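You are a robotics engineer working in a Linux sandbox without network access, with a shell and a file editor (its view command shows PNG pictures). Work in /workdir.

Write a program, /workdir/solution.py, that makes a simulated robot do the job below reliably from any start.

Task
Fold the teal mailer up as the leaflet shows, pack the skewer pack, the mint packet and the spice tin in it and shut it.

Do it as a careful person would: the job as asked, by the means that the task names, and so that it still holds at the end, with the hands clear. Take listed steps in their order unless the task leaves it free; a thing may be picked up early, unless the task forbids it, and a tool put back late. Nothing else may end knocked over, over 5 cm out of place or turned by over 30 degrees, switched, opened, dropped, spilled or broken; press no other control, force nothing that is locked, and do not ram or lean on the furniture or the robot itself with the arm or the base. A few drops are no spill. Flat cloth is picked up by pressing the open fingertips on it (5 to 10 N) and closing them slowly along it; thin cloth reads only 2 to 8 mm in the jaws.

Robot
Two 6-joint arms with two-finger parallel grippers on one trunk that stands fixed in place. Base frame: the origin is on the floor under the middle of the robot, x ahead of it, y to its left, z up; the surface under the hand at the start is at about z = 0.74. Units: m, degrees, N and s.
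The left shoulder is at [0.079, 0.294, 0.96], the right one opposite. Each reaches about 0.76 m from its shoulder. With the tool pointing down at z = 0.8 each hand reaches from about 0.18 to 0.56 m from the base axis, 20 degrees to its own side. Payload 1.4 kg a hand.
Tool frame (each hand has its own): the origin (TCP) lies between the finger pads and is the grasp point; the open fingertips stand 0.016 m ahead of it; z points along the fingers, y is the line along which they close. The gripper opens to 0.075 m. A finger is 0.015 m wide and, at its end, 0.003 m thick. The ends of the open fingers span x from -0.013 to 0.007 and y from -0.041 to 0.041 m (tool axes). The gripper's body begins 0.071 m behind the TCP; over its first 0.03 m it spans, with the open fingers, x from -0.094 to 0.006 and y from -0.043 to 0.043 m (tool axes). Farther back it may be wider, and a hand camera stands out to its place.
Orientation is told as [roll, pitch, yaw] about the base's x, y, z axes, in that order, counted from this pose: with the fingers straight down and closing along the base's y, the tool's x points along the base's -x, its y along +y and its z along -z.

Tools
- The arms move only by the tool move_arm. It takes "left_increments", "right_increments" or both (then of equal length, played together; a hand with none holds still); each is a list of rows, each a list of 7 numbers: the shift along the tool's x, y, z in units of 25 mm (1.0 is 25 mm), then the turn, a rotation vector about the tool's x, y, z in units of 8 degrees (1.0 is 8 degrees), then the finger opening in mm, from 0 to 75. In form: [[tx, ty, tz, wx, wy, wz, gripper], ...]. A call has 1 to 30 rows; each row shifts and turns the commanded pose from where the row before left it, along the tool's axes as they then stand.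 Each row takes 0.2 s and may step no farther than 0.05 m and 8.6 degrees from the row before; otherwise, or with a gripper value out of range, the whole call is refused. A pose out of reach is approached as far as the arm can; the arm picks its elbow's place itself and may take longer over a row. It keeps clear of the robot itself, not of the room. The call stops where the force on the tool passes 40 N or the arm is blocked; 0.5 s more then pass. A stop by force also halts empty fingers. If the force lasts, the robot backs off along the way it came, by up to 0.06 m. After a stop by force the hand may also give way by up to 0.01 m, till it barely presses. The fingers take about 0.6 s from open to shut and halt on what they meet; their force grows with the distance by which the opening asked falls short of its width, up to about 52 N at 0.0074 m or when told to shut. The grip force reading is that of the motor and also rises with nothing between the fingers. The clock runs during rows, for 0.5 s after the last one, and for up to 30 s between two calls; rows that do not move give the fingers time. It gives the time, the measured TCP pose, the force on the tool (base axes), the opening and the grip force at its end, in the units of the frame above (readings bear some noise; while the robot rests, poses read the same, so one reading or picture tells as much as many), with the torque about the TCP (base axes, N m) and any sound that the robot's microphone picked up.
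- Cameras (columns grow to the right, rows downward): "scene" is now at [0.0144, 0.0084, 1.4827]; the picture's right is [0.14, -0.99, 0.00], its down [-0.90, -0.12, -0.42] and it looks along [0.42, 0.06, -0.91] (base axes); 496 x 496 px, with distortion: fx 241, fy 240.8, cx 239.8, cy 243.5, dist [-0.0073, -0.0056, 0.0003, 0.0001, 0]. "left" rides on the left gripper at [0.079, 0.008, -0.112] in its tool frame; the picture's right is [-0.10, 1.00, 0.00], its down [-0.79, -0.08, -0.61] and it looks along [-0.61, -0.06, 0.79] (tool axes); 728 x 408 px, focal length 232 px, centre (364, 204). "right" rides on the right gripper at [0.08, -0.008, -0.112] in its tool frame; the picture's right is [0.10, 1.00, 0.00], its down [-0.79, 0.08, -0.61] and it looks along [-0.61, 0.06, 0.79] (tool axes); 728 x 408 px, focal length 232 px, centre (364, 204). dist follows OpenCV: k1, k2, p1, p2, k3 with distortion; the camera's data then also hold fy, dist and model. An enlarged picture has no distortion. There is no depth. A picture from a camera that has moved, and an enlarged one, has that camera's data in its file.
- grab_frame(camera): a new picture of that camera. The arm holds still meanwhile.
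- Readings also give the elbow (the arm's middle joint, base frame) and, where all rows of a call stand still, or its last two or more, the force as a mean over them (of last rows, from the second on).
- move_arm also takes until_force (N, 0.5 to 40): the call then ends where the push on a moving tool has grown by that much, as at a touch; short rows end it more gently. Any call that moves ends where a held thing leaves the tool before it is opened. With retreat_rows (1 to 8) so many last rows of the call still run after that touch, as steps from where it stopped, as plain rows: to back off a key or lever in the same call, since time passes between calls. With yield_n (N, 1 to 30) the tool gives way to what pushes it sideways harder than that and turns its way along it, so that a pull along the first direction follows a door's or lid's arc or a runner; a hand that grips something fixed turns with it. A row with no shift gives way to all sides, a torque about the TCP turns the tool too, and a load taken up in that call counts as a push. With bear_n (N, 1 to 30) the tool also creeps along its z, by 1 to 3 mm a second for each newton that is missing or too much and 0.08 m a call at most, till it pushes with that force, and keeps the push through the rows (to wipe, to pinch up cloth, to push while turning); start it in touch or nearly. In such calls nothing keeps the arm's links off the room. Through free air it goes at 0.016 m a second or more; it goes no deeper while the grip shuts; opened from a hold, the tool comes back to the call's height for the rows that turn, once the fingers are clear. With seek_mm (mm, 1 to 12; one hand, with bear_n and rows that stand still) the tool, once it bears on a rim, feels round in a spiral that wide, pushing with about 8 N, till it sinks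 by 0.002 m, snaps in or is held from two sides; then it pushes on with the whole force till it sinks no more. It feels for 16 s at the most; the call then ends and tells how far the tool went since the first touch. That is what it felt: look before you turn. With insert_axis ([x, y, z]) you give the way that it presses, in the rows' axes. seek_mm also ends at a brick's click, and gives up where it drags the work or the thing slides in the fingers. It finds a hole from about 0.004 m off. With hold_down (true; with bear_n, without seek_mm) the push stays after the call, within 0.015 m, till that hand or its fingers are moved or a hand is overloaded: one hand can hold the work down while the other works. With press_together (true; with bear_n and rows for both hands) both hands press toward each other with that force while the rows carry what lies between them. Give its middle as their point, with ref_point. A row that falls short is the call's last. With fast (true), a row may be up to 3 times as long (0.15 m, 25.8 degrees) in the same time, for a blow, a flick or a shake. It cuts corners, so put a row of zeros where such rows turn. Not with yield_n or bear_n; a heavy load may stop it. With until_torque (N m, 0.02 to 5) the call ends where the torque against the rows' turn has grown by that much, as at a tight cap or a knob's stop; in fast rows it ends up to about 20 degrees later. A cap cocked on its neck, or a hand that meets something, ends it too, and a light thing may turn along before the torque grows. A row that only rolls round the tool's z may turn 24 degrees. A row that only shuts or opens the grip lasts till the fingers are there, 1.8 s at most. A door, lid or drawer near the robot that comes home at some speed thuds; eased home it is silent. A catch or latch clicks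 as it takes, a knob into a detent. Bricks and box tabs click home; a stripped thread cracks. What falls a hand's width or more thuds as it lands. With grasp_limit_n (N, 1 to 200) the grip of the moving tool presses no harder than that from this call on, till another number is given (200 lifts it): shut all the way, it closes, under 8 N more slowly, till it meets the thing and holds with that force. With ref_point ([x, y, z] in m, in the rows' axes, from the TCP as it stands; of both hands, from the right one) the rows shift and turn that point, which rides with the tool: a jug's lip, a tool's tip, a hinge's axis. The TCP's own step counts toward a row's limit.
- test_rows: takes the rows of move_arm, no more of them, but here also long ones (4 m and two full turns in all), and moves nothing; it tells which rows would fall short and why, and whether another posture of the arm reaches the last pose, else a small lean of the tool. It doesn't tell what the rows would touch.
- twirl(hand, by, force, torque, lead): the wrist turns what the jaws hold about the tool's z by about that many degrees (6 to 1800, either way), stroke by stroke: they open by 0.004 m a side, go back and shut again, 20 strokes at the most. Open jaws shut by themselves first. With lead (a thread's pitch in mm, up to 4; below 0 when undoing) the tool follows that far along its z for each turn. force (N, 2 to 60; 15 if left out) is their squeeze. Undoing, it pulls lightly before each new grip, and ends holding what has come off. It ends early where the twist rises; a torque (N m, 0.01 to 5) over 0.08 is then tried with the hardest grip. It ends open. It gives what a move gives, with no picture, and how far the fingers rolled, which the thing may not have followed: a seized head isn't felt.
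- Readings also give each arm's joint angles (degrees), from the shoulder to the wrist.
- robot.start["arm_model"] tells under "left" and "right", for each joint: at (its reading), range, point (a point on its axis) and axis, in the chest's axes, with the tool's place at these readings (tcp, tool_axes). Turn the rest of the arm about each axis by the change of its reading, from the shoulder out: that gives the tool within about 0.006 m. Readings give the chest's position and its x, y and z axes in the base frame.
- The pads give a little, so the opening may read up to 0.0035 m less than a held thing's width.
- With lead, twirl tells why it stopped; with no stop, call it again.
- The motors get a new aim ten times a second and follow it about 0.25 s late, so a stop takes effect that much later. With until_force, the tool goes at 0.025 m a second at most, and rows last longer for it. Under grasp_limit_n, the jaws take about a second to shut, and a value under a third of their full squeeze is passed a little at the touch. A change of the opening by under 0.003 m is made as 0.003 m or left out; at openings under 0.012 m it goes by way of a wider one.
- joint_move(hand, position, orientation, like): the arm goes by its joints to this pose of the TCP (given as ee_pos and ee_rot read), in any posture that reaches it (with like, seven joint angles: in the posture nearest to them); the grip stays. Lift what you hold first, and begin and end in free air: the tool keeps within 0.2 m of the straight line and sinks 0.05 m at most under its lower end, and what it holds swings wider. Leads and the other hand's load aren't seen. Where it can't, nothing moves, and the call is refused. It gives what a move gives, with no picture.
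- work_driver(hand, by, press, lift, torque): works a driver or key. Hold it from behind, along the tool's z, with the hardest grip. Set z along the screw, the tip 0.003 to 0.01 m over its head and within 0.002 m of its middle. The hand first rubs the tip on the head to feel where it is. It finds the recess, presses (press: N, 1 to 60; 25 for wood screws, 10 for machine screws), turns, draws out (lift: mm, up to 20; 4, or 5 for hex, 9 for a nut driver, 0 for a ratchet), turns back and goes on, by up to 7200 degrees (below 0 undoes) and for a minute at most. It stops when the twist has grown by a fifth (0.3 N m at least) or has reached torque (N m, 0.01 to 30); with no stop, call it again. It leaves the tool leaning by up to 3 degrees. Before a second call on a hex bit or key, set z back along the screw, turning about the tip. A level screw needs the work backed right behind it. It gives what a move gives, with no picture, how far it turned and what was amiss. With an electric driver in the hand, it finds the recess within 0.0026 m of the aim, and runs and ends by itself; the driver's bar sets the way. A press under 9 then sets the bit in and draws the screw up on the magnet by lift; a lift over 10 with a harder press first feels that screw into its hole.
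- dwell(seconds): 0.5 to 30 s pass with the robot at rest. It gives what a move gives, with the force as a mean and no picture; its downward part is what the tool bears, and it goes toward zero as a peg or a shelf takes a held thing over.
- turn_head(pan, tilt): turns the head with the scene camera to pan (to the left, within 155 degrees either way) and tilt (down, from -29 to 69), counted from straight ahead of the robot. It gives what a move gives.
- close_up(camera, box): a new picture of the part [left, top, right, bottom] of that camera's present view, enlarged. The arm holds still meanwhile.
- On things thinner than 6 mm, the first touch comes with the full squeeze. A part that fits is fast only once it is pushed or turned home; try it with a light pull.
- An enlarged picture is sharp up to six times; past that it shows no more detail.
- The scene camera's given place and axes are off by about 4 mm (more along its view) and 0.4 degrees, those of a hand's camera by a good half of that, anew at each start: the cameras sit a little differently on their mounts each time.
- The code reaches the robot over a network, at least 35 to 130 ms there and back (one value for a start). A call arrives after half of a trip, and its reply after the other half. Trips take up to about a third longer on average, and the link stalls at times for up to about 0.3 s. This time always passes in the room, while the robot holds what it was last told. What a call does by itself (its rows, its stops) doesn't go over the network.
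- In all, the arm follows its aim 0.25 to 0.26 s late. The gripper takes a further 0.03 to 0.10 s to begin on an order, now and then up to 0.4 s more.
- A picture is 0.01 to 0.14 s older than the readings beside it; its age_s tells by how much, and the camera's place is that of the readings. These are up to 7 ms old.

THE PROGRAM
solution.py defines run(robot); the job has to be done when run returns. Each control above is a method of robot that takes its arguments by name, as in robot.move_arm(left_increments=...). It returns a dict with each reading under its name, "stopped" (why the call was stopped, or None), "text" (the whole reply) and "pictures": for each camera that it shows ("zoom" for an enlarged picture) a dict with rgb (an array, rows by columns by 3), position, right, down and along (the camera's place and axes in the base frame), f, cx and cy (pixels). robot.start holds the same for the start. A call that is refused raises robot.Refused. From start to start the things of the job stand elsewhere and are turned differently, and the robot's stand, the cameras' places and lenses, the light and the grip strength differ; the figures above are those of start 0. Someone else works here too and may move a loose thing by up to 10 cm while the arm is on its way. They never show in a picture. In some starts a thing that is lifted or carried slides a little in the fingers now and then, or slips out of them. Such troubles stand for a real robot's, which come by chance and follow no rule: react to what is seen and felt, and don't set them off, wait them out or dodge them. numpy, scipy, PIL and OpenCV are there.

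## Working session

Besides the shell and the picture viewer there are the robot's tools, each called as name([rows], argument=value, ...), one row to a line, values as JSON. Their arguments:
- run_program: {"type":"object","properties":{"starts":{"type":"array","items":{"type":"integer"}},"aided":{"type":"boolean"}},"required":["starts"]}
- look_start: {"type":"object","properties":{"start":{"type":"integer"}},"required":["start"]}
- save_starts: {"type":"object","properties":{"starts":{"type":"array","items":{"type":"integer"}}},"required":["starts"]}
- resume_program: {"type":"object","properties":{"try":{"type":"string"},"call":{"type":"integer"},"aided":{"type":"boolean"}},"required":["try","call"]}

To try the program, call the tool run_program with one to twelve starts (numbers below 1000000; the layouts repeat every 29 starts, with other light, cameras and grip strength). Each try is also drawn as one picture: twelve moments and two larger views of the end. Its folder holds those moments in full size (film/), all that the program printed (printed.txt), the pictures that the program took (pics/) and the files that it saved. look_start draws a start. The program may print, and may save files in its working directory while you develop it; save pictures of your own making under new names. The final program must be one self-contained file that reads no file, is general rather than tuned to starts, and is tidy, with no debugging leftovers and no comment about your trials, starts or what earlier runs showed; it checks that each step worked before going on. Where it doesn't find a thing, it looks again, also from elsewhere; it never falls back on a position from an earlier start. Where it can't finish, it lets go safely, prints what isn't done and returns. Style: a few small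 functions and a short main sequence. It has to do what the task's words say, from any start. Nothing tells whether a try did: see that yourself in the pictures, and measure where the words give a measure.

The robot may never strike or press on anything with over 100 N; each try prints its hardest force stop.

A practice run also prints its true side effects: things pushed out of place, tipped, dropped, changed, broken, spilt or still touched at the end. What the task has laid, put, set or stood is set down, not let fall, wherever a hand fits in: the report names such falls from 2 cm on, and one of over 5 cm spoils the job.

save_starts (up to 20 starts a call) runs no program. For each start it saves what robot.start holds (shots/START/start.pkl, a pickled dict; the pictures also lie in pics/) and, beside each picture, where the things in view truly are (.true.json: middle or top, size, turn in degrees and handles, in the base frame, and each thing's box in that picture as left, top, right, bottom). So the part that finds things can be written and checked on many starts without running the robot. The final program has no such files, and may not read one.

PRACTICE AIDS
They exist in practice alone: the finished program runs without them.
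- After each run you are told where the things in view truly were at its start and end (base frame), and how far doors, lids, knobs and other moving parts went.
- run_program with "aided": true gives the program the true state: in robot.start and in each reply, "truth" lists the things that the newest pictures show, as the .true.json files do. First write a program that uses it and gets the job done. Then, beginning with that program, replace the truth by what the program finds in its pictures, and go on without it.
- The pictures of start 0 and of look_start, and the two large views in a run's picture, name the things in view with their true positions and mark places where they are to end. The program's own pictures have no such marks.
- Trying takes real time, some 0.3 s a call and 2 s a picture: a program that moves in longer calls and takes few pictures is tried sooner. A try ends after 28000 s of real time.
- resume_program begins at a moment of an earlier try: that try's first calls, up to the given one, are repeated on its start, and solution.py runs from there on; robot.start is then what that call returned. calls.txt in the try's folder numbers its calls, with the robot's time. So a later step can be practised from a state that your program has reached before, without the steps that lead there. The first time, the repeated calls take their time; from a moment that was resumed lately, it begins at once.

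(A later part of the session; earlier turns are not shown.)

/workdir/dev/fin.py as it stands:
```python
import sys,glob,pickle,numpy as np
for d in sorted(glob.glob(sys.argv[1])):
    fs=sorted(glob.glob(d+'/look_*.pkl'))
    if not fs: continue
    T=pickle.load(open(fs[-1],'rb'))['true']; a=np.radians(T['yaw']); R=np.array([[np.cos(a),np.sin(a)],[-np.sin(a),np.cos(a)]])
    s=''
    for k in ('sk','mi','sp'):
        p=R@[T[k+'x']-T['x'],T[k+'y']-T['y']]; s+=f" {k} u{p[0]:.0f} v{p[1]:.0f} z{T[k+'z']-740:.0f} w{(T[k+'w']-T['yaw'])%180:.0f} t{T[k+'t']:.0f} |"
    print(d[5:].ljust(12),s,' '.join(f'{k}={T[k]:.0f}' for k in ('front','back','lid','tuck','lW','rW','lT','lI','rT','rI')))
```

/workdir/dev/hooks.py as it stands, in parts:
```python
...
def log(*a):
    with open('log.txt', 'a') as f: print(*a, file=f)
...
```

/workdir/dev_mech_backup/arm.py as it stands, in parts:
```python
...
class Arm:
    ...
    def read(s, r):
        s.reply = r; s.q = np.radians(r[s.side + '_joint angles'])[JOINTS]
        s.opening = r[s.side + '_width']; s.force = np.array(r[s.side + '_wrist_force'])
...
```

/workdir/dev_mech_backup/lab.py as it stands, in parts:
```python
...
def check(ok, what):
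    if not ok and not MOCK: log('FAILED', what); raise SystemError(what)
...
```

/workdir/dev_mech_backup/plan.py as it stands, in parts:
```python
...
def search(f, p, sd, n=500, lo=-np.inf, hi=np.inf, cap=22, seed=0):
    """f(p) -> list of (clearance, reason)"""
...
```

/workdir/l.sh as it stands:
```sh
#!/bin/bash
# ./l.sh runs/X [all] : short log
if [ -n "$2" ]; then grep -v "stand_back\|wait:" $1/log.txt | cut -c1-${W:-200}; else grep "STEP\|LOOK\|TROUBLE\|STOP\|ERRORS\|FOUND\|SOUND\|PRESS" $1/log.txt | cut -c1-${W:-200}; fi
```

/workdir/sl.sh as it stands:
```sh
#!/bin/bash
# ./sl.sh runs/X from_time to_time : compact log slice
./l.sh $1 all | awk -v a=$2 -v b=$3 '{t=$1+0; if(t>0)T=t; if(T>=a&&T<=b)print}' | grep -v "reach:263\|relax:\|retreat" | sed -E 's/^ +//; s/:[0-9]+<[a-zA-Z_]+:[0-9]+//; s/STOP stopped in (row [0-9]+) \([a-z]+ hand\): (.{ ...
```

```bash
cd /workdir; cat src/7_fold.py | sed -n 1,215p
```

```text
# ---------------------------------------------------------------- folding
# The card springs back by about a third, so each crease is bent well past its angle and held for a while.

PRY_AT = -70


def pin(job, arm, point, lean, back=70, over=35):
    """Pin the card to the table with the shut fingertips."""
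    pose = job.box.hand((*point, 5), lean)
    arm.go(shifted(drawn_back(pose, back), over * UP), width=0)
    arm.press(pose, 16)


def look_again(job, loose=()):
    """See that the mailer has stayed where it was while a hand came to pin it."""
    before = job.box.place
    expect(np.linalg.norm(job.look(loose).place - before) < 20, 'the mailer has moved')
    return job.box


def over_wall(job, arm):
    arm.go(job.box.hand((-10, 110 * arm.side, 135), sided(arm.side, -60, 30, 33)), width=0)


def unpin(job, arm):
    arm.ease()
    arm.go(shifted(drawn_back(arm.goal, 70), 35 * UP))
    over_wall(job, arm)


def raise_front_edge(job):
    """Pry the front half up by its edge while the back wall is held down; it stays a little raised."""
    (left, right), box, pad = job.arms, job.box, finger(15)

    def outside(u, height):
        return box.hand((u, PRY_AT, height), (0, 8, -90), pad)

    def edge(angle, tilt, deep, inward, up):
        pose = box.hand((61.5 - 193 * cos(angle), PRY_AT, floor + 193 * sin(angle)), (0, tilt, -90), pad - deep * UP)
        return pose, 30, box.way([inward * cos(angle) + up * sin(angle), inward / 8, up * cos(angle) - inward * sin(angle)])

    right.go(outside(-146, 60), width=30)
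    right.press(outside(-141, 2), 3)
    floor, down = max(box.local(carry(right.pose, pad))[2], -4), left.push
    right.go(edge(0, 8, 0, 0, 0)[0], push=box.way([2, 0, -2]), step=3)
    job.play({right: right.stay(edge(0, 8, 0, 9, -2)[2]), left: left.stay(down - box.way([2.5, 0, 0]))})
    right.follow([(0, 8, 0, 9, -1), (1.5, 8, 0, 9, 1.5), (4, 10, 0, 9, 2), (15, 22, 1, 9, 2), (30, 30, 4, 8, 2), (48, 30, 8, 6, 2)],
                 edge, [1, 2, 2, 9, 1.2], burst=10)
    job.wait(6)
    left.play(left.stay(down))
    right.follow([(48, 30, 8, 3, 0), (14, 20, 8, 0, 0)], edge, [4, 4, 2, 9, 1.2])
    right.go(shifted(right.goal, box.way([-20, 0, 0])), shifted(right.goal, box.way([-20, -20, 30])), step=25)
    expect(job.guess({'base': 5, 'back': 5}, [(10, 10)]).angles['base'] > 6, 'the front edge has not risen')


def fold_front_wall(job):
    left, right = job.arms
    get_ready(job, flat=True)
    job.box = job.box.bent({'base': max(job.box.angles['base'], job.box.angles['back'])})
    pin(job, left, (108, 0), (-80, 44, -40))
    if look_again(job).point((-131.5, 0, 0), 'front')[2] < TABLE + 22:
        raise_front_edge(job)
    box = job.box

    def grip(angle, down):
        return box.bent({'base': 0, 'back': 0, 'front': angle}).pinching('front', (-107, -50), 47), 0, -down * UP

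    pinch, (u, _, height) = grip(62, 0)[0], box.local(box.point((-131.5, 0, 0), 'front'))
    low = np.clip(height - 26, 9, 45)

    def under(ahead, height):
        return tool(box.point((u + ahead, -50, height)), pinch[:3, 2], pinch[:3, 0], finger(-37.5 * np.sign(pinch[2, 1])))

    right.go(under(-12, low + 60), width=75)
    right.reach(under(-6, low + 11), step=15)
    right.go(under(0, low), under(16, low), step=4)
    route = right.route(pinch, step=5, turn=6)
    right.play([(joints, width, push) for (joints, _, push), width in zip(route, np.linspace(75, 0, len(route) + 1)[1:])])
    right.pinch('front wall', -3 * UP)
    left.ease()
    left.go(shifted(left.goal, box.way([0, 30, 60])), shifted(left.goal, box.way([-30, 200, 120])))
    right.follow([(62, 3), (100, 6), (155, 6)], grip, 5, burst=6)
    job.wait(9)
    right.follow([(155, 6), (100, 4)], grip, 6)
    right.let_go()
    right.lift(70)


def check_front_wall(job):
    box = job.guess({'front': 22, 'base': 4, 'back': 4}, [(80, 12, 12), (35, 12, 12), (0, 12, 12), (0, 0, 0)])
    expect(box.angles['front'] > 72, 'the front wall does not stand')


def fold_back_wall(job):
    """Swing the lid over by its left wing, the back wall with it."""
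    (left, right), wing = job.arms, ('wing', 1)
    get_ready(job, flat=True)
    left.go(job.box.hand((170, 230, 160), (-62, 60, -80)), width=40)
    job.box = job.box.bent({'base': 0})
    pin(job, right, (8, -18), (63, 22, -30), 0, 145)
    box = look_again(job)
    start = box.angles['back']

    def grip(back, lid, bend, heading, ahead=0, up=0):
        return box.bent({'back': back, 'lid': lid, wing: bend}).pinching(wing, (192, 120), heading), 0, box.way([ahead, 0, up])

    def under(ahead, v, up):
        axes = grip(start, 0, 30, -72)[0][:3, :3]
        point = box.point((61.5 + 130 * cos(start) + ahead, v, max(9, 130 * sin(start) - 16) + up))
        return tool(point, axes[:, 2], axes[:, 0], finger(-20 * np.sign(axes[2, 1])))

    rising = [(13, 2, 30, -73, 0, 2), (35, 3, 27, -82, -1, 2), (60, 3, 26, -92, -1.5, 2), (80, 0, 18, -102, -2, 0)]
    first = (start + 2, *(np.interp(start + 2, np.array(rising)[:, 0], column) for column in np.array(rising).T[1:]))
    upright, over = (86, 0, 16, -102, -2, -9), (158, -14, 0, -100, 0, -10)
    if start < 22:
        left.reach(under(-10, 172, 20), step=20)
        left.go(under(-9, 165, 0), step=4)
        left.go(under(2, 122, 0), step=8)
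    else:
        left.reach(drawn_back(grip(*first)[0], 70), drawn_back(grip(*first)[0], 10), step=15)
    left.go(grip(*first)[0], width=14, step=5)
    left.pinch('wing')
    left.follow([first, *(key for key in rising if key[0] > start + 10), upright], grip, [4, 4, 4, 4, 2, 3], burst=15)
    right.lift()
    right.go(box.hand((-20, -230, 150), (63, 35, -30)), box.hand((90, -220, 110), (80, 55, -30)))
    left.follow([upright, (110, 0, 12, -104, -4, -10), (135, -8, 4, -104, -3, -10), over], grip, 4, burst=4, gain=0.4)
    left.insist(6, gain=0.4, rows=4)
    left.follow([over, (120, -8, 8, -102, -1, -5), (98, -5, 16, -100, 0, -3)], grip, 6)
    left.let_go()


def check_back_wall(job):
    loose = {'back': 10, 'base': 3, 'lid': 4, ('wing', 1): 8, **both('back ear', 5)}
    box = job.guess(loose, [(84, 0, 0, 12, -10, -10), *((back, 0, 0, 12, 0, 0) for back in (60, 38, 14)), (12, 12, 0, 0, 0, 0)])
    expect(box.angles['back'] > 72, 'the back wall does not stand')


def push_flap(job, arm, name, v, keys):
    """Fold an ear or a wing in by pushing on its outer face. Keys: its angle, the fingertip's u, the lean, the force."""
    box = job.box

    def aim(angle, u, heading, tilt, roll, force, gap, out=0):
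        pose = box.bent({name: angle}).behind(name, (u, arm.side * (v + out)), sided(arm.side, heading, tilt, roll), gap)
        return pose, 0, force * box.bent({name: angle - 12}).way(UP, name)

    keys, upright = [(*keys[0][:5], 0, 24), *((*key, 0) for key in keys)], next(key for key in keys if key[0] == 90)
    arm.go(shifted(aim(*keys[0], 45)[0], 25 * UP), width=0)
    arm.reach(aim(*keys[0])[0])
    arm.follow(keys, aim, [8, 5, 6, 6, 6, 2, 8], burst=6)
    arm.insist()
    job.wait(6)
    arm.follow([keys[-1], (*keys[-2][:5], 0, 0), (*upright[:5], 0, 0), (75, *upright[1:5], 0, 20)], aim, [12, 8, 8, 8, 8, 2, 10])
    arm.go(shifted(arm.goal, box.way([0, 60 * arm.side, 20])), step=25)
    job.box = box.bent({name: 90})


# An ear is pushed low at first and upward, or its wall tips in and jams it on the base.
EARS = {'back ear': [(-10, 80, -72, 52, -90, 1), (45, 91, -65, 52, -100, 1), (90, 93, -58, 52, -108, 1),
                     (130, 93, -46, 47, -120, 1), (163, 93, -40, 48, -120, 0)],
        'front ear': [(0, -75, -84, 52, -80, 1), (50, -91, -70, 55, -90, 1), (90, -93, -70, 55, -98, 1),
                      (130, -93, -78, 57, -100, 1), (163, -93, -85, 62, -90, 0)]}


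def push_ears(job, arm, enough):
    for ear, keys in EARS.items():
        if job.box.angles[ear, arm.side] < enough:
            push_flap(job, arm, (ear, arm.side), 145, keys)


def fold_ears(job, side):
    arm, holder = job.hands(side)
    get_ready(job)
    over_wall(job, holder)
    pin(job, holder, (12, -13 * side), sided(side, 60, 27, -33))
    job.box = look_again(job).bent({'front': 76, 'back': 74})
    push_ears(job, arm, 80)
    unpin(job, holder)
    job.stand_by()


def check_ears(job, side):
    box = job.look({'front': 12, 'back': 12, **{(ear, side): 50 for ear in EARS}})
    expect(min(box.angles[ear, side] for ear in EARS) > 78, 'an ear has not stayed in')


def draw_walls_upright(job):
    """Press on each right ear and draw it inward, which pulls its wall along. A click ends this early."""
    arm, box, clicks = job.right, job.box, job.clicks
    arm.go(box.hand((-30, -150, 110), (72, 57, 0)), width=0)
    for wall, end, turned_in in (('front', -1, 92), ('back', 1, 104)):
        def aim(angle, ear, force):
            point = box.bent({wall: angle, (wall + ' ear', -1): ear}).point((128.5 * end, -125, CARD / 2), (wall + ' ear', -1))
            return box.hand(box.local(point), (62 - 10 * end, 60, -10), [6, 0, -3]), 0, box.way([-0.3 * force * end, 0, -force])

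        start = box.angles[wall], box.angles[wall + ' ear', -1]
        arm.go(shifted(aim(*start, 0)[0], 25 * UP), step=25)
        if job.clicks == clicks:
            arm.press(aim(*start, 0)[0], 4, 12)
            arm.follow([(*start, 5), (90, turned_in, 5)], aim, [3, 6, 3])
            arm.lift(30)
    arm.go(box.hand((0, -170, 130), (65, 57, 0)))


def square_up(job):
    get_ready(job)
    draw_walls_upright(job)
    job.stand_by()


def check_square(job):
    box = job.guess({'front': 12, 'back': 12}, [(82, 82)])
    expect(min(box.angles['front'], box.angles['back']) > 77, 'the walls lean out')
```

```bash
cd /workdir; python3 dev/fin.py 'runs/086*' | cut -c1-200; t=$(grep -a "STEP 17" runs/086_start1/log.txt | cut -d' ' -f1); W=150 ./sl.sh runs/086_start1 $((t+20)) $((t+80)); cat runs/086_start1/printed.txt | tail -5; grep -n "def haul" -A42 src/6_prepare.py
```

```text
086_start1    sk u-2 v4 z11 w82 t0 | mi u-2 v8 z27 w100 t0 | sp u-2 v2 z43 w100 t0 | front=90 back=91 lid=83 tuck=96 lW=89 rW=104 lT=80 lI=99 rT=83 rI=97
086_start10   sk u-32 v-385 z8 w142 t0 | mi u86 v443 z8 w91 t0 | sp u-40 v431 z8 w139 t0 | front=68 back=80 lid=-1 tuck=0 lW=8 rW=0 lT=47 lI=66 rT=0 rI=0
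086_start11   sk u-4 v-4 z11 w81 t0 | mi u-3 v4 z27 w98 t0 | sp u-4 v-4 z43 w99 t0 | front=89 back=91 lid=91 tuck=88 lW=90 rW=96 lT=79 lI=101 rT=80 rI=99
086_start12   sk u-33 v-16 z8 w83 t0 | mi u-189 v841 z8 w145 t0 | sp u-378 v856 z8 w138 t0 | front=90 back=90 lid=0 tuck=-0 lW=10 rW=-0 lT=80 lI=100 rT=11 rI=79
086_start15   sk u-1 v-2 z11 w81 t0 | mi u7 v-3 z27 w95 t0 | sp u-2 v-1 z43 w100 t0 | front=89 back=91 lid=91 tuck=88 lW=89 rW=94 lT=82 lI=97 rT=88 rI=92
086_start17   sk u-1 v-3 z11 w81 t0 | mi u1 v-2 z27 w100 t0 | sp u3 v-1 z43 w99 t0 | front=89 back=91 lid=91 tuck=88 lW=89 rW=92 lT=76 lI=103 rT=85 rI=94
086_start18   sk u-10 v-416 z8 w47 t0 | mi u61 v426 z8 w41 t0 | sp u-78 v455 z8 w166 t0 | front=89 back=88 lid=0 tuck=0 lW=12 rW=0 lT=78 lI=102 rT=94 rI=87
086_start2    sk u-2 v-3 z11 w82 t0 | mi u-1 v-3 z27 w100 t0 | sp u-2 v2 z43 w99 t0 | front=89 back=91 lid=91 tuck=88 lW=89 rW=96 lT=79 lI=100 rT=86 rI=93
086_start4    sk u-4 v-3 z11 w81 t0 | mi u4 v-1 z27 w98 t0 | sp u-1 v2 z43 w99 t0 | front=89 back=91 lid=91 tuck=88 lW=89 rW=96 lT=80 lI=100 rT=85 rI=94
086_start5    sk u2 v-2 z11 w82 t0 | mi u-1 v3 z27 w98 t0 | sp u-1 v4 z43 w100 t0 | front=89 back=91 lid=91 tuck=88 lW=89 rW=91 lT=79 lI=100 rT=82 rI=98
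086_start7    sk u-1 v-3 z11 w81 t0 | mi u0 v-2 z27 w100 t0 | sp u-0 v2 z43 w98 t0 | front=89 back=91 lid=91 tuck=88 lW=89 rW=93 lT=79 lI=100 rT=83 rI=96
086_start9    sk u1 v-5 z11 w81 t0 | mi u6 v7 z27 w111 t0 | sp u-3 v1 z43 w100 t0 | front=89 back=91 lid=91 tuck=88 lW=89 rW=89 lT=80 lI=100 rT=85 rI=94
1054 follow R p-5,-3,151 e-9,-3,-3 w46 F-11,-10,-1 | lid=28 tuck=108
1056 follow R p-8,-1,147 e-5,-1,2 w37 F8,9,7 | lid=32 tuck=114
1058 follow R p-23,0,130 e-3,0,5 w37 F6,8,4 | lid=44 lW=88
1060 follow R p-31,0,112 e-2,0,8 w37 F3,7,2 | lid=56 x=419 skx=418 mix=418 spx=418
1062 follow R p-37,1,88 e-3,1,-2 w37 F-1,0,6 | lid=71 tuck=106 x=424 skx=422 mix=422 spx=422
1063 shut_lid:1590 R p-45,1,90 e4,1,2 w48 F-4,-9,1 | tuck=103
1065 shut_lid:1590 R p-52,2,75 e4,2,0 w61 F1,-1,6 | lid=78 tuck=100
1066 shut_lid:1590 R p-54,1,66 e6,1,5 w66 F1,-1,8 | lid=82 tuck=97
1067 shut_lid:1590 R p-55,1,64 e6,1,6 w66 F0,-1,11 |
1068 shut_lid:1590 R p-54,1,62 e6,1,4 w66 F-2,-1,17 |
1080 ease R p-52,0,63 e8,0,5 w66 F-1,-1,4 |
1081 lift R p-53,4,163 e8,4,15 w66 F0,-1,-3 |
1085 stand_by L p-38,215,141 e2,0,1 w0 F-2,0,2 R p-38,-221,135 e2,-6,-5 w0 F1,-1,4 |
1089 reach R p-18,-193,80 e2,-3,0 w75 F-8,3,1 |
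1096 stand_by L p-39,215,140 e1,0,0 w0 F-2,0,2 R p-38,-216,140 e2,-1,0 w0 F0,0,-5 |
1100 LOOK check_lid:1605 [428.7   1.5  -2.5] d5,2,0 front=91 back=89 lid=90(83) tuck=90(96) lFE=90 lBE=90 lW=86(89) lO=90 lT=91(80) lI=89(99) rFE=90 r
The mailer is folded, packed and shut.
150:def haul(job, way):
151-    """Pinch the standing front wall from above, and lead the mailer along a way by it."""
152-    arm = job.left if way[0].place[1] > way[-1].place[1] else job.right
153-    poses = [box.pinching('front', (-112, 0), -25 * arm.side, arm.side) for box in way]
154-    arm.width = 40
155-    arm.play(arm.swing(arm.solve(shifted(drawn_back(poses[0], 60), [0, 90 * arm.side, 30]), NEUTRAL)))
156-    arm.go(drawn_back(poses[0], 60))
157-    arm.reach(drawn_back(poses[0], 26))
158-    arm.reach(poses[0], step=8)
159-    arm.pinch('front wall')
160-    arm.reach(*poses[1:], step=6)
161-    job.box = way[-1]
162-    arm.let_go()
163-    arm.go(shifted(arm.goal, [0, 90 * arm.side, 30]))
164-    job.stand_back()
165-
166-
167-def bring(job, place, good_enough):
168-    """Slide the goods aside and the mailer to a place."""
169-    job.stand_back()
170-    for _ in range(20):
171-        job.look()
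172-        way = way_to(job, place)
173-        taken = footprint(*way[1:], margin=12) | stencil([box.point(HANDS_ROOM) for box in (way[-1], Mailer(HOME))])
174-        for name in job.unpacked:
175-            with suppress(Trouble):  # the card may hide it for now
176-                job.find(name)
177-        for name in list(job.goods):
178-            park(job, name, taken)
179-        if good_enough(job.look().place):
180-            return
181-        (haul if job.box.angles['front'] > 55 else shove)(job, way_to(job, place))
182-    raise Trouble('the mailer does not go to its place')
183-
184-
185-def make_room(job):
186-    place = flat_place(job)
187-    bring(job, place, lambda now: (np.abs(now - place) < [10, 15, 3]).all() and hindrance(job, now, 4) <= hindrance(job, place, 12))
188-
189-
190-def centre(job):
191-    bring(job, HOME, lambda now: (np.abs(now - HOME) < [10, 14, 3]).all())
192-
```

```bash
cd /workdir; cat > dev/wings.py <<'E'
import sys, glob, re
for d in sorted(sum((glob.glob(p) for p in sys.argv[1:]), []), key=lambda s:(s[:8], int(re.search(r'start(\d+)', s)[1]))):
    L = open(d + '/log.txt', errors='ignore').read().split('\n')
    st = {}; out = []; step = 0; mx = 0; tm = 0
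    for l in L:
        if '|' in l:
            for k, v in re.findall(r'(\w+)=(-?\d+)', l.split('|')[-1]): st[k] = int(v)
        m = re.search(r'STEP (\d+)', l)
        if m: step = int(m[1]); mx = 0; x0 = st.get('x')
        if step == 14:
            mx = max(mx, st.get('tuck', 0))
            if 'LOOK check_tuck' in l: out.append(f"T {mx}->{st['tuck']} l{st['lid']}")
        if step in (15, 16):
            k = 'lW' if step == 15 else 'rW'; mx = max(mx, st.get(k, 0))
            if 'insist' in l: last = st[k]; e = re.search(r' e(\S+)', l)[1]; dx = st['x'] - x0; lid = st['lid']
            if 'LOOK fold_wing' in l: dd = re.search(r' d(\S+)', l)[1]; lb = re.search(r'lid=(\S+)', l.split('|')[0]); lb = lb[1] if lb else '~'
            if 'LOOK check_wing' in l:
                seen = re.search(k + r'=(\d+)', l.split('|')[0]); out.append(f"| {k} d{dd} lid{lb} {mx}/{last}(e{e} dx{dx} l{lid})->{st[k]} seen{seen[1] if seen else 0}")
    if out: print(d[5:].replace('_start', '/'), *out)
E
python3 dev/wings.py 'runs/084*' 'runs/086*' 'runs/090*'; grep -n "^GOODS" -A3 src/*.py
```

```text
084/0 T 99->58 l1 | lW d8,-1,0 lid~ 148/148(e1,1,-2 dx0 l1)->87 seen88 | rW d8,0,0 lid~ 150/150(e2,-2,0 dx-2 l1)->88 seen88
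084/3 T 97->55 l1 | lW d-7,-4,0 lid3 147/147(e1,-1,-1 dx0 l1)->87 seen87 | rW d-8,-4,0 lid3 155/155(e0,0,-1 dx-3 l1)->91 seen91
084/6 T 98->58 l1 | lW d5,2,0 lid~ 145/143(e2,1,-2 dx0 l1)->83 seen83 | lW d5,2,0 lid4 146/144(e2,1,1 dx0 l1)->85 seen86 | rW d5,3,0 lid3 124/104(e0,-5,-6 dx25 l4)->64 seen63 | rW d4,3,0 lid3 146/146(e3,0,3 dx9 l1)->85 seen85
084/8 T 97->57 l1 | lW d2,2,0 lid~ 147/147(e1,1,0 dx0 l1)->85 seen85 | rW d-3,2,0 lid~ 146/144(e1,-1,-2 dx0 l1)->84 seen84
084/13 T 94->56 l2 | lW d10,4,0 lid3 147/145(e1,1,-1 dx0 l2)->86 seen86 | rW d10,4,0 lid5 158/158(e2,0,1 dx-4 l4)->94 seen93
084/14 T 97->56 l1 | lW d-6,2,0 lid~ 51/14(e2,1,-1 dx2 l1)->19 seen18 | lW d-10,2,0 lid3 147/147(e1,1,-3 dx2 l1)->87 seen87 | rW d-10,2,0 lid~ 146/146(e-1,-1,-3 dx0 l1)->87 seen87
084/16 T 95->55 l1 | lW d10,-2,0 lid~ 52/18(e2,1,-1 dx3 l1)->20 seen19 | lW d6,-1,0 lid6 147/147(e1,0,0 dx3 l3)->88 seen88 | rW d6,-1,0 lid3 149/149(e1,-1,0 dx-2 l1)->87 seen87
084/22 T 98->58 l2 | lW d2,6,1 lid~ 148/148(e2,1,0 dx0 l2)->87 seen87 | rW d1,6,0 lid~ 51/18(e2,-2,-1 dx3 l2)->18 seen17 | rW d-2,7,0 lid4 51/14(e0,-1,0 dx5 l2)->18 seen18 | rW d-3,7,0 lid~ 52/19(e2,-1,1 dx8 l0)->19 seen18 | rW d-2,7,0 lid~ 54/16(e2,0,2 dx10 l2)->20 seen19 | rW d-2,7,0 lid~ 146/146(e1,-1,-2 dx10 l2)->84 seen85
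084/24 T 97->56 l1 | lW d-4,0,0 lid~ 119/108(e-4,3,-8 dx25 l3)->62 seen61 | lW d-3,-1,0 lid4 151/151(e1,0,0 dx3 l1)->90 seen90 | rW d-4,1,1 lid4 156/156(e2,0,1 dx-2 l3)->92 seen91
084/25 T 98->57 l0 | lW d0,-5,0 lid~ 54/29(e2,2,-2 dx6 l-2)->23 seen23 | lW d0,-4,0 lid~ 54/26(e1,1,-1 dx11 l-2)->24 seen23 | lW d0,-4,0 lid~ 122/106(e0,4,-8 dx33 l0)->61 seen62 | lW d0,-4,0 lid4 147/147(e-1,0,-5 dx-2 l2)->87 seen88 | rW d0,-4,0 lid3 51/18(e2,0,0 dx4 l0)->18 seen18 | rW d0,-3,0 lid~ 52/19(e3,-1,0 dx6 l0)->19 seen18 | rW d0,-4,-1 lid~ 146/146(e1,-2,-7 dx6 l0)->86 seen86
086/1 T 96->53 l2 | lW d5,0,0 lid3 148/148(e1,0,-1 dx2 l2)->86 seen86 | rW d5,1,1 lid4 166/166(e2,1,3 dx-4 l2)->100 seen99
086/2 T 99->58 l2 | lW d3,0,0 lid1 154/151(e1,1,-3 dx0 l2)->88 seen88 | rW d3,0,0 lid~ 163/163(e2,1,3 dx-3 l2)->97 seen100
086/4 T 98->56 l2 | lW d-1,2,1 lid~ 152/147(e2,0,1 dx2 l0)->85 seen85 | rW d-5,2,0 lid~ 168/164(e2,-1,0 dx-3 l0)->96 seen95
086/5 T 103->60 l-2 | lW d-5,2,0 lid~ 11/164(e2,-1,0 dx-3 l0)->11 seen10 | lW d-7,1,0 lid~ 148/148(e5,0,3 dx-13 l0)->86 seen87 | rW d-7,2,0 lid~ 156/156(e3,0,1 dx0 l-2)->91 seen91
086/7 T 92->53 l1 | lW d5,0,0 lid~ 151/151(e1,0,1 dx0 l1)->88 seen89 | rW d5,0,0 lid3 157/157(e2,0,1 dx0 l1)->93 seen93
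086/9 T 93->54 l1 | lW d-5,3,0 lid~ 152/152(e3,0,0 dx24 l-1)->88 seen87 | rW d-5,3,0 lid~ 160/155(e2,-1,-1 dx-2 l1)->89 seen89
086/11 T 95->56 l1 | lW d-7,5,0 lid~ 158/156(e4,0,3 dx0 l1)->90 seen90 | rW d-8,6,1 lid3 162/162(e3,0,1 dx-3 l1)->96 seen95
086/15 T 96->55 l0 | lW d9,4,0 lid~ 153/149(e3,0,-1 dx0 l0)->86 seen86 | rW d9,5,1 lid~ 162/160(e0,-1,-2 dx-2 l0)->95 seen95
086/17 T 96->54 l2 | lW d4,-3,0 lid~ 155/153(e2,0,1 dx0 l2)->87 seen87 | rW d3,-3,0 lid~ 156/156(e1,0,0 dx-2 l2)->93 seen92
090/5 T 95->55 l2 | lW d-2,1,0 lid~ 148/148(e1,-1,0 dx2 l0)->87 seen87 | rW d-6,2,0 lid3 167/167(e2,0,1 dx-4 l2)->99 seen98
090/9 T 95->54 l0 | lW d-5,3,1 lid3 162/162(e2,-1,-2 dx0 l2)->94 seen94 | rW d-6,3,1 lid4 148/146(e1,0,0 dx1 l2)->84 seen84
090/10 T 94->55 l1 | lW d-2,-2,0 lid3 160/155(e3,1,-1 dx0 l1)->89 seen89 | rW d-2,-2,0 lid3 164/164(e2,0,2 dx-4 l1)->98 seen96
090/12 T 94->54 l1 | lW d-6,-6,0 lid4 150/150(e0,0,-1 dx0 l1)->89 seen89 | rW d-6,-6,0 lid4 168/168(e3,1,3 dx-4 l1)->99 seen98
090/18 T 89->51 l6 | lW d-1,2,0 lid8 148/148(e1,0,0 dx0 l6)->88 seen88 | rW d-2,1,0 lid7 157/157(e2,0,1 dx0 l6)->93 seen92
090/19 T 87->49 l7 | lW d-7,-12,0 lid8 151/146(e1,0,0 dx2 l7)->85 seen86 | rW d-7,-11,1 lid7 167/167(e2,0,2 dx-2 l9)->99 seen98
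090/21 T 93->54 l1 | lW d5,3,-1 lid~ 156/151(e1,0,-1 dx0 l1)->87 seen87 | rW d5,4,0 lid~ 161/159(e1,0,0 dx-4 l1)->93 seen93
090/23 T 93->54 l1 | lW d5,0,0 lid~ 158/155(e2,0,2 dx0 l1)->88 seen89 | rW d5,0,0 lid~ 162/156(e1,-1,-2 dx4 l1)->90 seen89
090/26 T 95->55 l2 | lW d-9,-4,0 lid~ 161/161(e3,1,1 dx0 l2)->94 seen94 | rW d-9,-4,-1 lid~ 150/150(e2,-1,1 dx0 l0)->87 seen87
090/27 T 94->54 l1 | lW d7,-4,0 lid3 153/153(e2,0,1 dx0 l1)->91 seen90 | rW d8,-4,0 lid5 167/165(e3,1,3 dx-3 l4)->96 seen95
090/28 T 96->56 l-1 | lW d1,1,0 lid~ 156/152(e1,0,0 dx0 l-1)->88 seen89 | rW d1,1,0 lid~ 162/162(e2,0,1 dx-3 l1)->94 seen93
src/4_vision.py:214:GOODS = {'skewer pack': (158, 36, 16), 'mint packet': (95, 52, 16), 'spice tin': (85, 55, 17)}  # in the order of packing
src/4_vision.py-215-HIDDEN = 215  # nearer than this, the robot's own body may hide part of a thing
src/4_vision.py-216-
src/4_vision.py-217-
```

```bash
cd /workdir
cat m.sh; sed -n 1,200p dev/mock2.py | cut -c1-220; grep -n "def get_ready" -A14 src/*.py; grep -n "^def leaning" -A16 src/1_geometry.py
```

```text
#!/bin/bash
# [PLACE='[420,0,0]'] [ONLY=1] ./m.sh [start] : dry run of src on the mock
cd /workdir; cat src/*.py > /tmp/mock_solution.py; python3 dev/mock2.py "$@" 2>&1 | tail -${T:-40} | cut -c1-200
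"""dry run of solution.py on an ideal robot: python3 dev/mock2.py [start]"""
import sys, json, pickle, numpy as np, os
os.chdir('/tmp')
MOCK = True
exec(compile(open('/tmp/mock_solution.py').read(), 'solution.py', 'exec'))
n = int(sys.argv[1]) if len(sys.argv) > 1 else 0
exec(open('/workdir/dev/geo2.py').read())
_play = Rig.play; worst = {}; TRACE = {}; BENT = [None]; LOW = []
def where():
    f = sys._getframe(2)
    while f.f_code.co_name in ('go', 'reach', 'play', 'route', '<listcomp>', '<lambda>', '<dictcomp>', 'insist', 'follow', 'press', 'lift', 'ease', 'let_go', 'pinch', 'solve', 'logged', 'together'): f = f.f_back
    return f'{f.f_code.co_name}:{f.f_lineno}<{f.f_back.f_code.co_name}:{f.f_back.f_lineno}'
def _check(g, state, box, key):
    P = {a: arm_pts(a, q, w) for a, (q, w, f) in state.items()}
    C = {a: arm_pts(a, q + a.forward(q)[1][:3].T @ f / STIFFNESS + np.where(a.drift > 0, FRICTION[0], -FRICTION[1]) * a.drift, w) for a, (q, w, f) in state.items()}
    def note(kind, d, lim, what):
        if d < lim and d < worst.get((key, kind), (9e9,))[0]: worst[key, kind] = (d, what)
    for a, (q, w, f) in state.items(): note('ELBOW', 175 - np.degrees(q[2]), 19, a.name)
    d, a, b = gap(*P.values()); note('arms', d, 20, f'{a}-{b}')
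    d, a, b = gap(*C.values()); note('ARMS CMD', d, 12, f'{a}-{b}')
    note('FOREARM CMD', forearm(*C.values()), 45, '')
    for a, parts in C.items():
        X = np.vstack([v for k, v in parts.items() if k != 'l1']); note('TRUNK CMD', np.maximum(np.hypot(X[:, 0], np.maximum(abs(X[:, 1]) - 280, 0)) - 160, X[:, 2] - 920).min(), 22, a.name)
    for a, parts in P.items():
        for k, X in parts.items():
            if box is not None: LOW.append((key, box.local(X[X[:, 2] < TABLE + 24])))
            if k == 'finger': X = X.reshape(2, len(FINGER), 3)[:, FINGER[:, 2] < -25].reshape(-1, 3)
            if k != 'l1': note('table', X[:, 2].min() - 740, 8, a.name + ' ' + k)
            if box is not None and k != 'l1':
                for nme, panel in PANELS.items():
                    Y = seen_from(box.frame(nme), X); Y = Y[abs(Y[:, 2] - 1.5) < 5]
                    if len(Y) and panel.covers(Y).any(): note(f'hit {nme}', abs(Y[panel.covers(Y), 2] - 1.5).min(), 5, a.name + ' ' + k + f' {box.angles[nme]:.0f}' + (str(box.local(X).min(0).round())+str(box.local(X).max
def play(g, routes):
    n = max(map(len, routes.values())); key = where()
    for i in sorted({*range(0, n, 2), n - 1}):
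        st = {a: routes[a][min(i, len(routes[a]) - 1)] if a in routes else a.stay()[0] for a in g.arms}
        box = globals().get('TRUE', [None])[0]
        for q, _, _ in st.values():
            if q.tobytes() in TRACE and box is not None: box = TRUE[0] = box.bent(TRACE[q.tobytes()])
        os.environ.get('FAST') or _check(g, st, box, key)
    return _play(g, routes)
Rig.play = play
_solve = Arm.solve; _bent = Mailer.bent
def bent(box, angles): BENT[0] = angles; return _bent(box, angles)
Mailer.bent = bent
def solve(a, T, q, *k, **kw):
    try: q = _solve(a, T, q, *k, **kw)
    except Trouble:
        if not (k or kw): print('UNREACHABLE', where(), a.name, T[:3, 3].round(), T[:3, 2].round(2), np.degrees(q).round())
        raise
    if sys._getframe(1).f_code.co_name == 'follow' and BENT[0]: TRACE[q.tobytes()] = BENT[0]
    BENT[0] = None
    turned = np.degrees(np.linalg.norm(step_between(a.forward(q)[0], T)[1])); key = (where(), 'leaned')
    if turned > 3 and turned > worst.get(key, (0,))[0] and not (k or kw): worst[key] = (turned, a.name + str(np.degrees(q).round()))
    return q
Arm.solve = solve
class Robot:
    Refused = RuntimeError
    def __init__(s):
        s.start = pickle.load(open(f'/workdir/shots/{n}/start.pkl', 'rb')); T = {}
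        for c in ('scene', 'left', 'right'):
            for t in json.load(open(f'/workdir/shots/{n}/pics/000_{c}.true.json'))['things']: T[t['name']] = t
        s.things = T; s.r = dict(s.start); s.t = 0; s.rig = Rig(s)
        s.q = {a: a.joints for a in s.rig.arms}; s.qc = dict(s.q); s.cmd = {a: a.order for a in s.rig.arms}
    def move_arm(s, **kw):
        for a in s.rig.arms:
            h = a.name
            for r in kw.get(h + '_increments', []):
                assert np.linalg.norm(r[:3]) <= 2 and np.linalg.norm(r[3:6]) <= 8.6 / 8 and 0 <= r[6] <= 75, r
                s.cmd[a] = s.cmd[a] @ nudge(np.r_[np.array(r[:3]) * 25, np.radians(np.array(r[3:6]) * 8)])
                lim = a.limits.copy(); a.limits = lim + np.radians([[-3],[3]])
                try: s.qc[a] = _solve(a, s.cmd[a], s.qc[a], 2)
                except Trouble: print('MOCK short', h, s.cmd[a][:3, 3])
                a.limits = lim
                s.q[a] = np.clip(s.q[a], s.qc[a] - FRICTION[0], s.qc[a] - FRICTION[1]); s.r[h + '_width'] = max(r[6], 2.5) / 1000
            F = a.forward(s.q[a])[0]; s.r[h + '_ee_pos'] = list(F[:3, 3] / 1000); s.r[h + '_ee_rot'] = list(Rotation.from_matrix(F[:3, :3] * [-1, 1, -1]).as_euler('xyz', degrees=True))
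            s.r[h + '_joint angles'] = list(np.insert(np.degrees(s.q[a]), 2, 0))
        s.t += 0.6 + 0.2 * max(len(kw.get(h + '_increments', [])) for h in ('left', 'right')); s.r['time_s'] = round(s.t, 1); s.r['heard'] = os.environ.get('SOUND','click, click')
        return dict(s.r)
    def dwell(s, seconds): s.t += seconds; return dict(s.r)
    def joint_move(s, **kw): return dict(s.r)
    def turn_head(s, **kw): return dict(s.r)
    def grab_frame(s, camera): return {'pictures': {camera: s.start['pictures'][camera]}}
    def close_up(s, camera, box): return {'pictures': {'zoom': s.start['pictures'][camera]}}
if os.path.exists('log.txt'): os.remove('log.txt')
r = Robot()
if os.path.exists('/workdir/dev/mockhooks.py') and 'Job' in globals(): exec(open('/workdir/dev/mockhooks.py').read())
try: run(r)
finally:
    G = {}
    for (k, kind), (d, what) in worst.items():
        if kind.startswith('hit') and os.environ.get('NOHIT'): continue
        if kind.startswith('hit') and 'finger' in what and not os.environ.get('ALL') and not k.startswith(('stand_', 'over_wall', 'unpin', 'check_')): continue
        G.setdefault((k.split(':')[0], kind, what.split('[')[0] if kind == 'leaned' else ' '.join(what.split()[:2])), []).append((d, k.split(':')[1].split('<')[0] + ('<' + k.split('<')[1] if k.split(':')[0] in ('pin', 'p
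    for (f, kind, w), L in G.items(): print(f, kind, round((max if kind == 'leaned' else min)(L)[0]), L[0][2], 'at', ','.join(sorted({l[1] for l in L})))
    pickle.dump(LOW, open('/tmp/low.pkl', 'wb'))
print('mock ok', round(r.t), 's')
src/6_prepare.py:194:def get_ready(job, flat=False):
src/6_prepare.py-195-    """Bring the mailer back if it is off its place, and put the hands beside it."""
src/6_prepare.py-196-    place, slack, remedy = (flat_place(job), [22, 30, 7], make_room) if flat else (HOME, [18, 24, 6], centre)
src/6_prepare.py-197-    if (np.abs(job.box.place - place) > slack).any():
src/6_prepare.py-198-        remedy(job)
src/6_prepare.py-199-    job.stand_by()
121:def leaning(heading, tilt, roll):
122-    """Finger and camera directions of a hand tilted from straight down toward `heading`; at no roll the camera trails."""
123-    ahead = level(heading)
124-    trailing = -cos(tilt) * ahead - sin(tilt) * UP
125-    return sin(tilt) * ahead - cos(tilt) * UP, cos(roll) * trailing + sin(roll) * level(heading + 90)
126-
127-
128-def sided(side, heading, tilt, roll):
129-    """A lean given for the left hand (side 1), mirrored for the right one (side -1)."""
130-    return side * heading, tilt, side * roll
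131-
```

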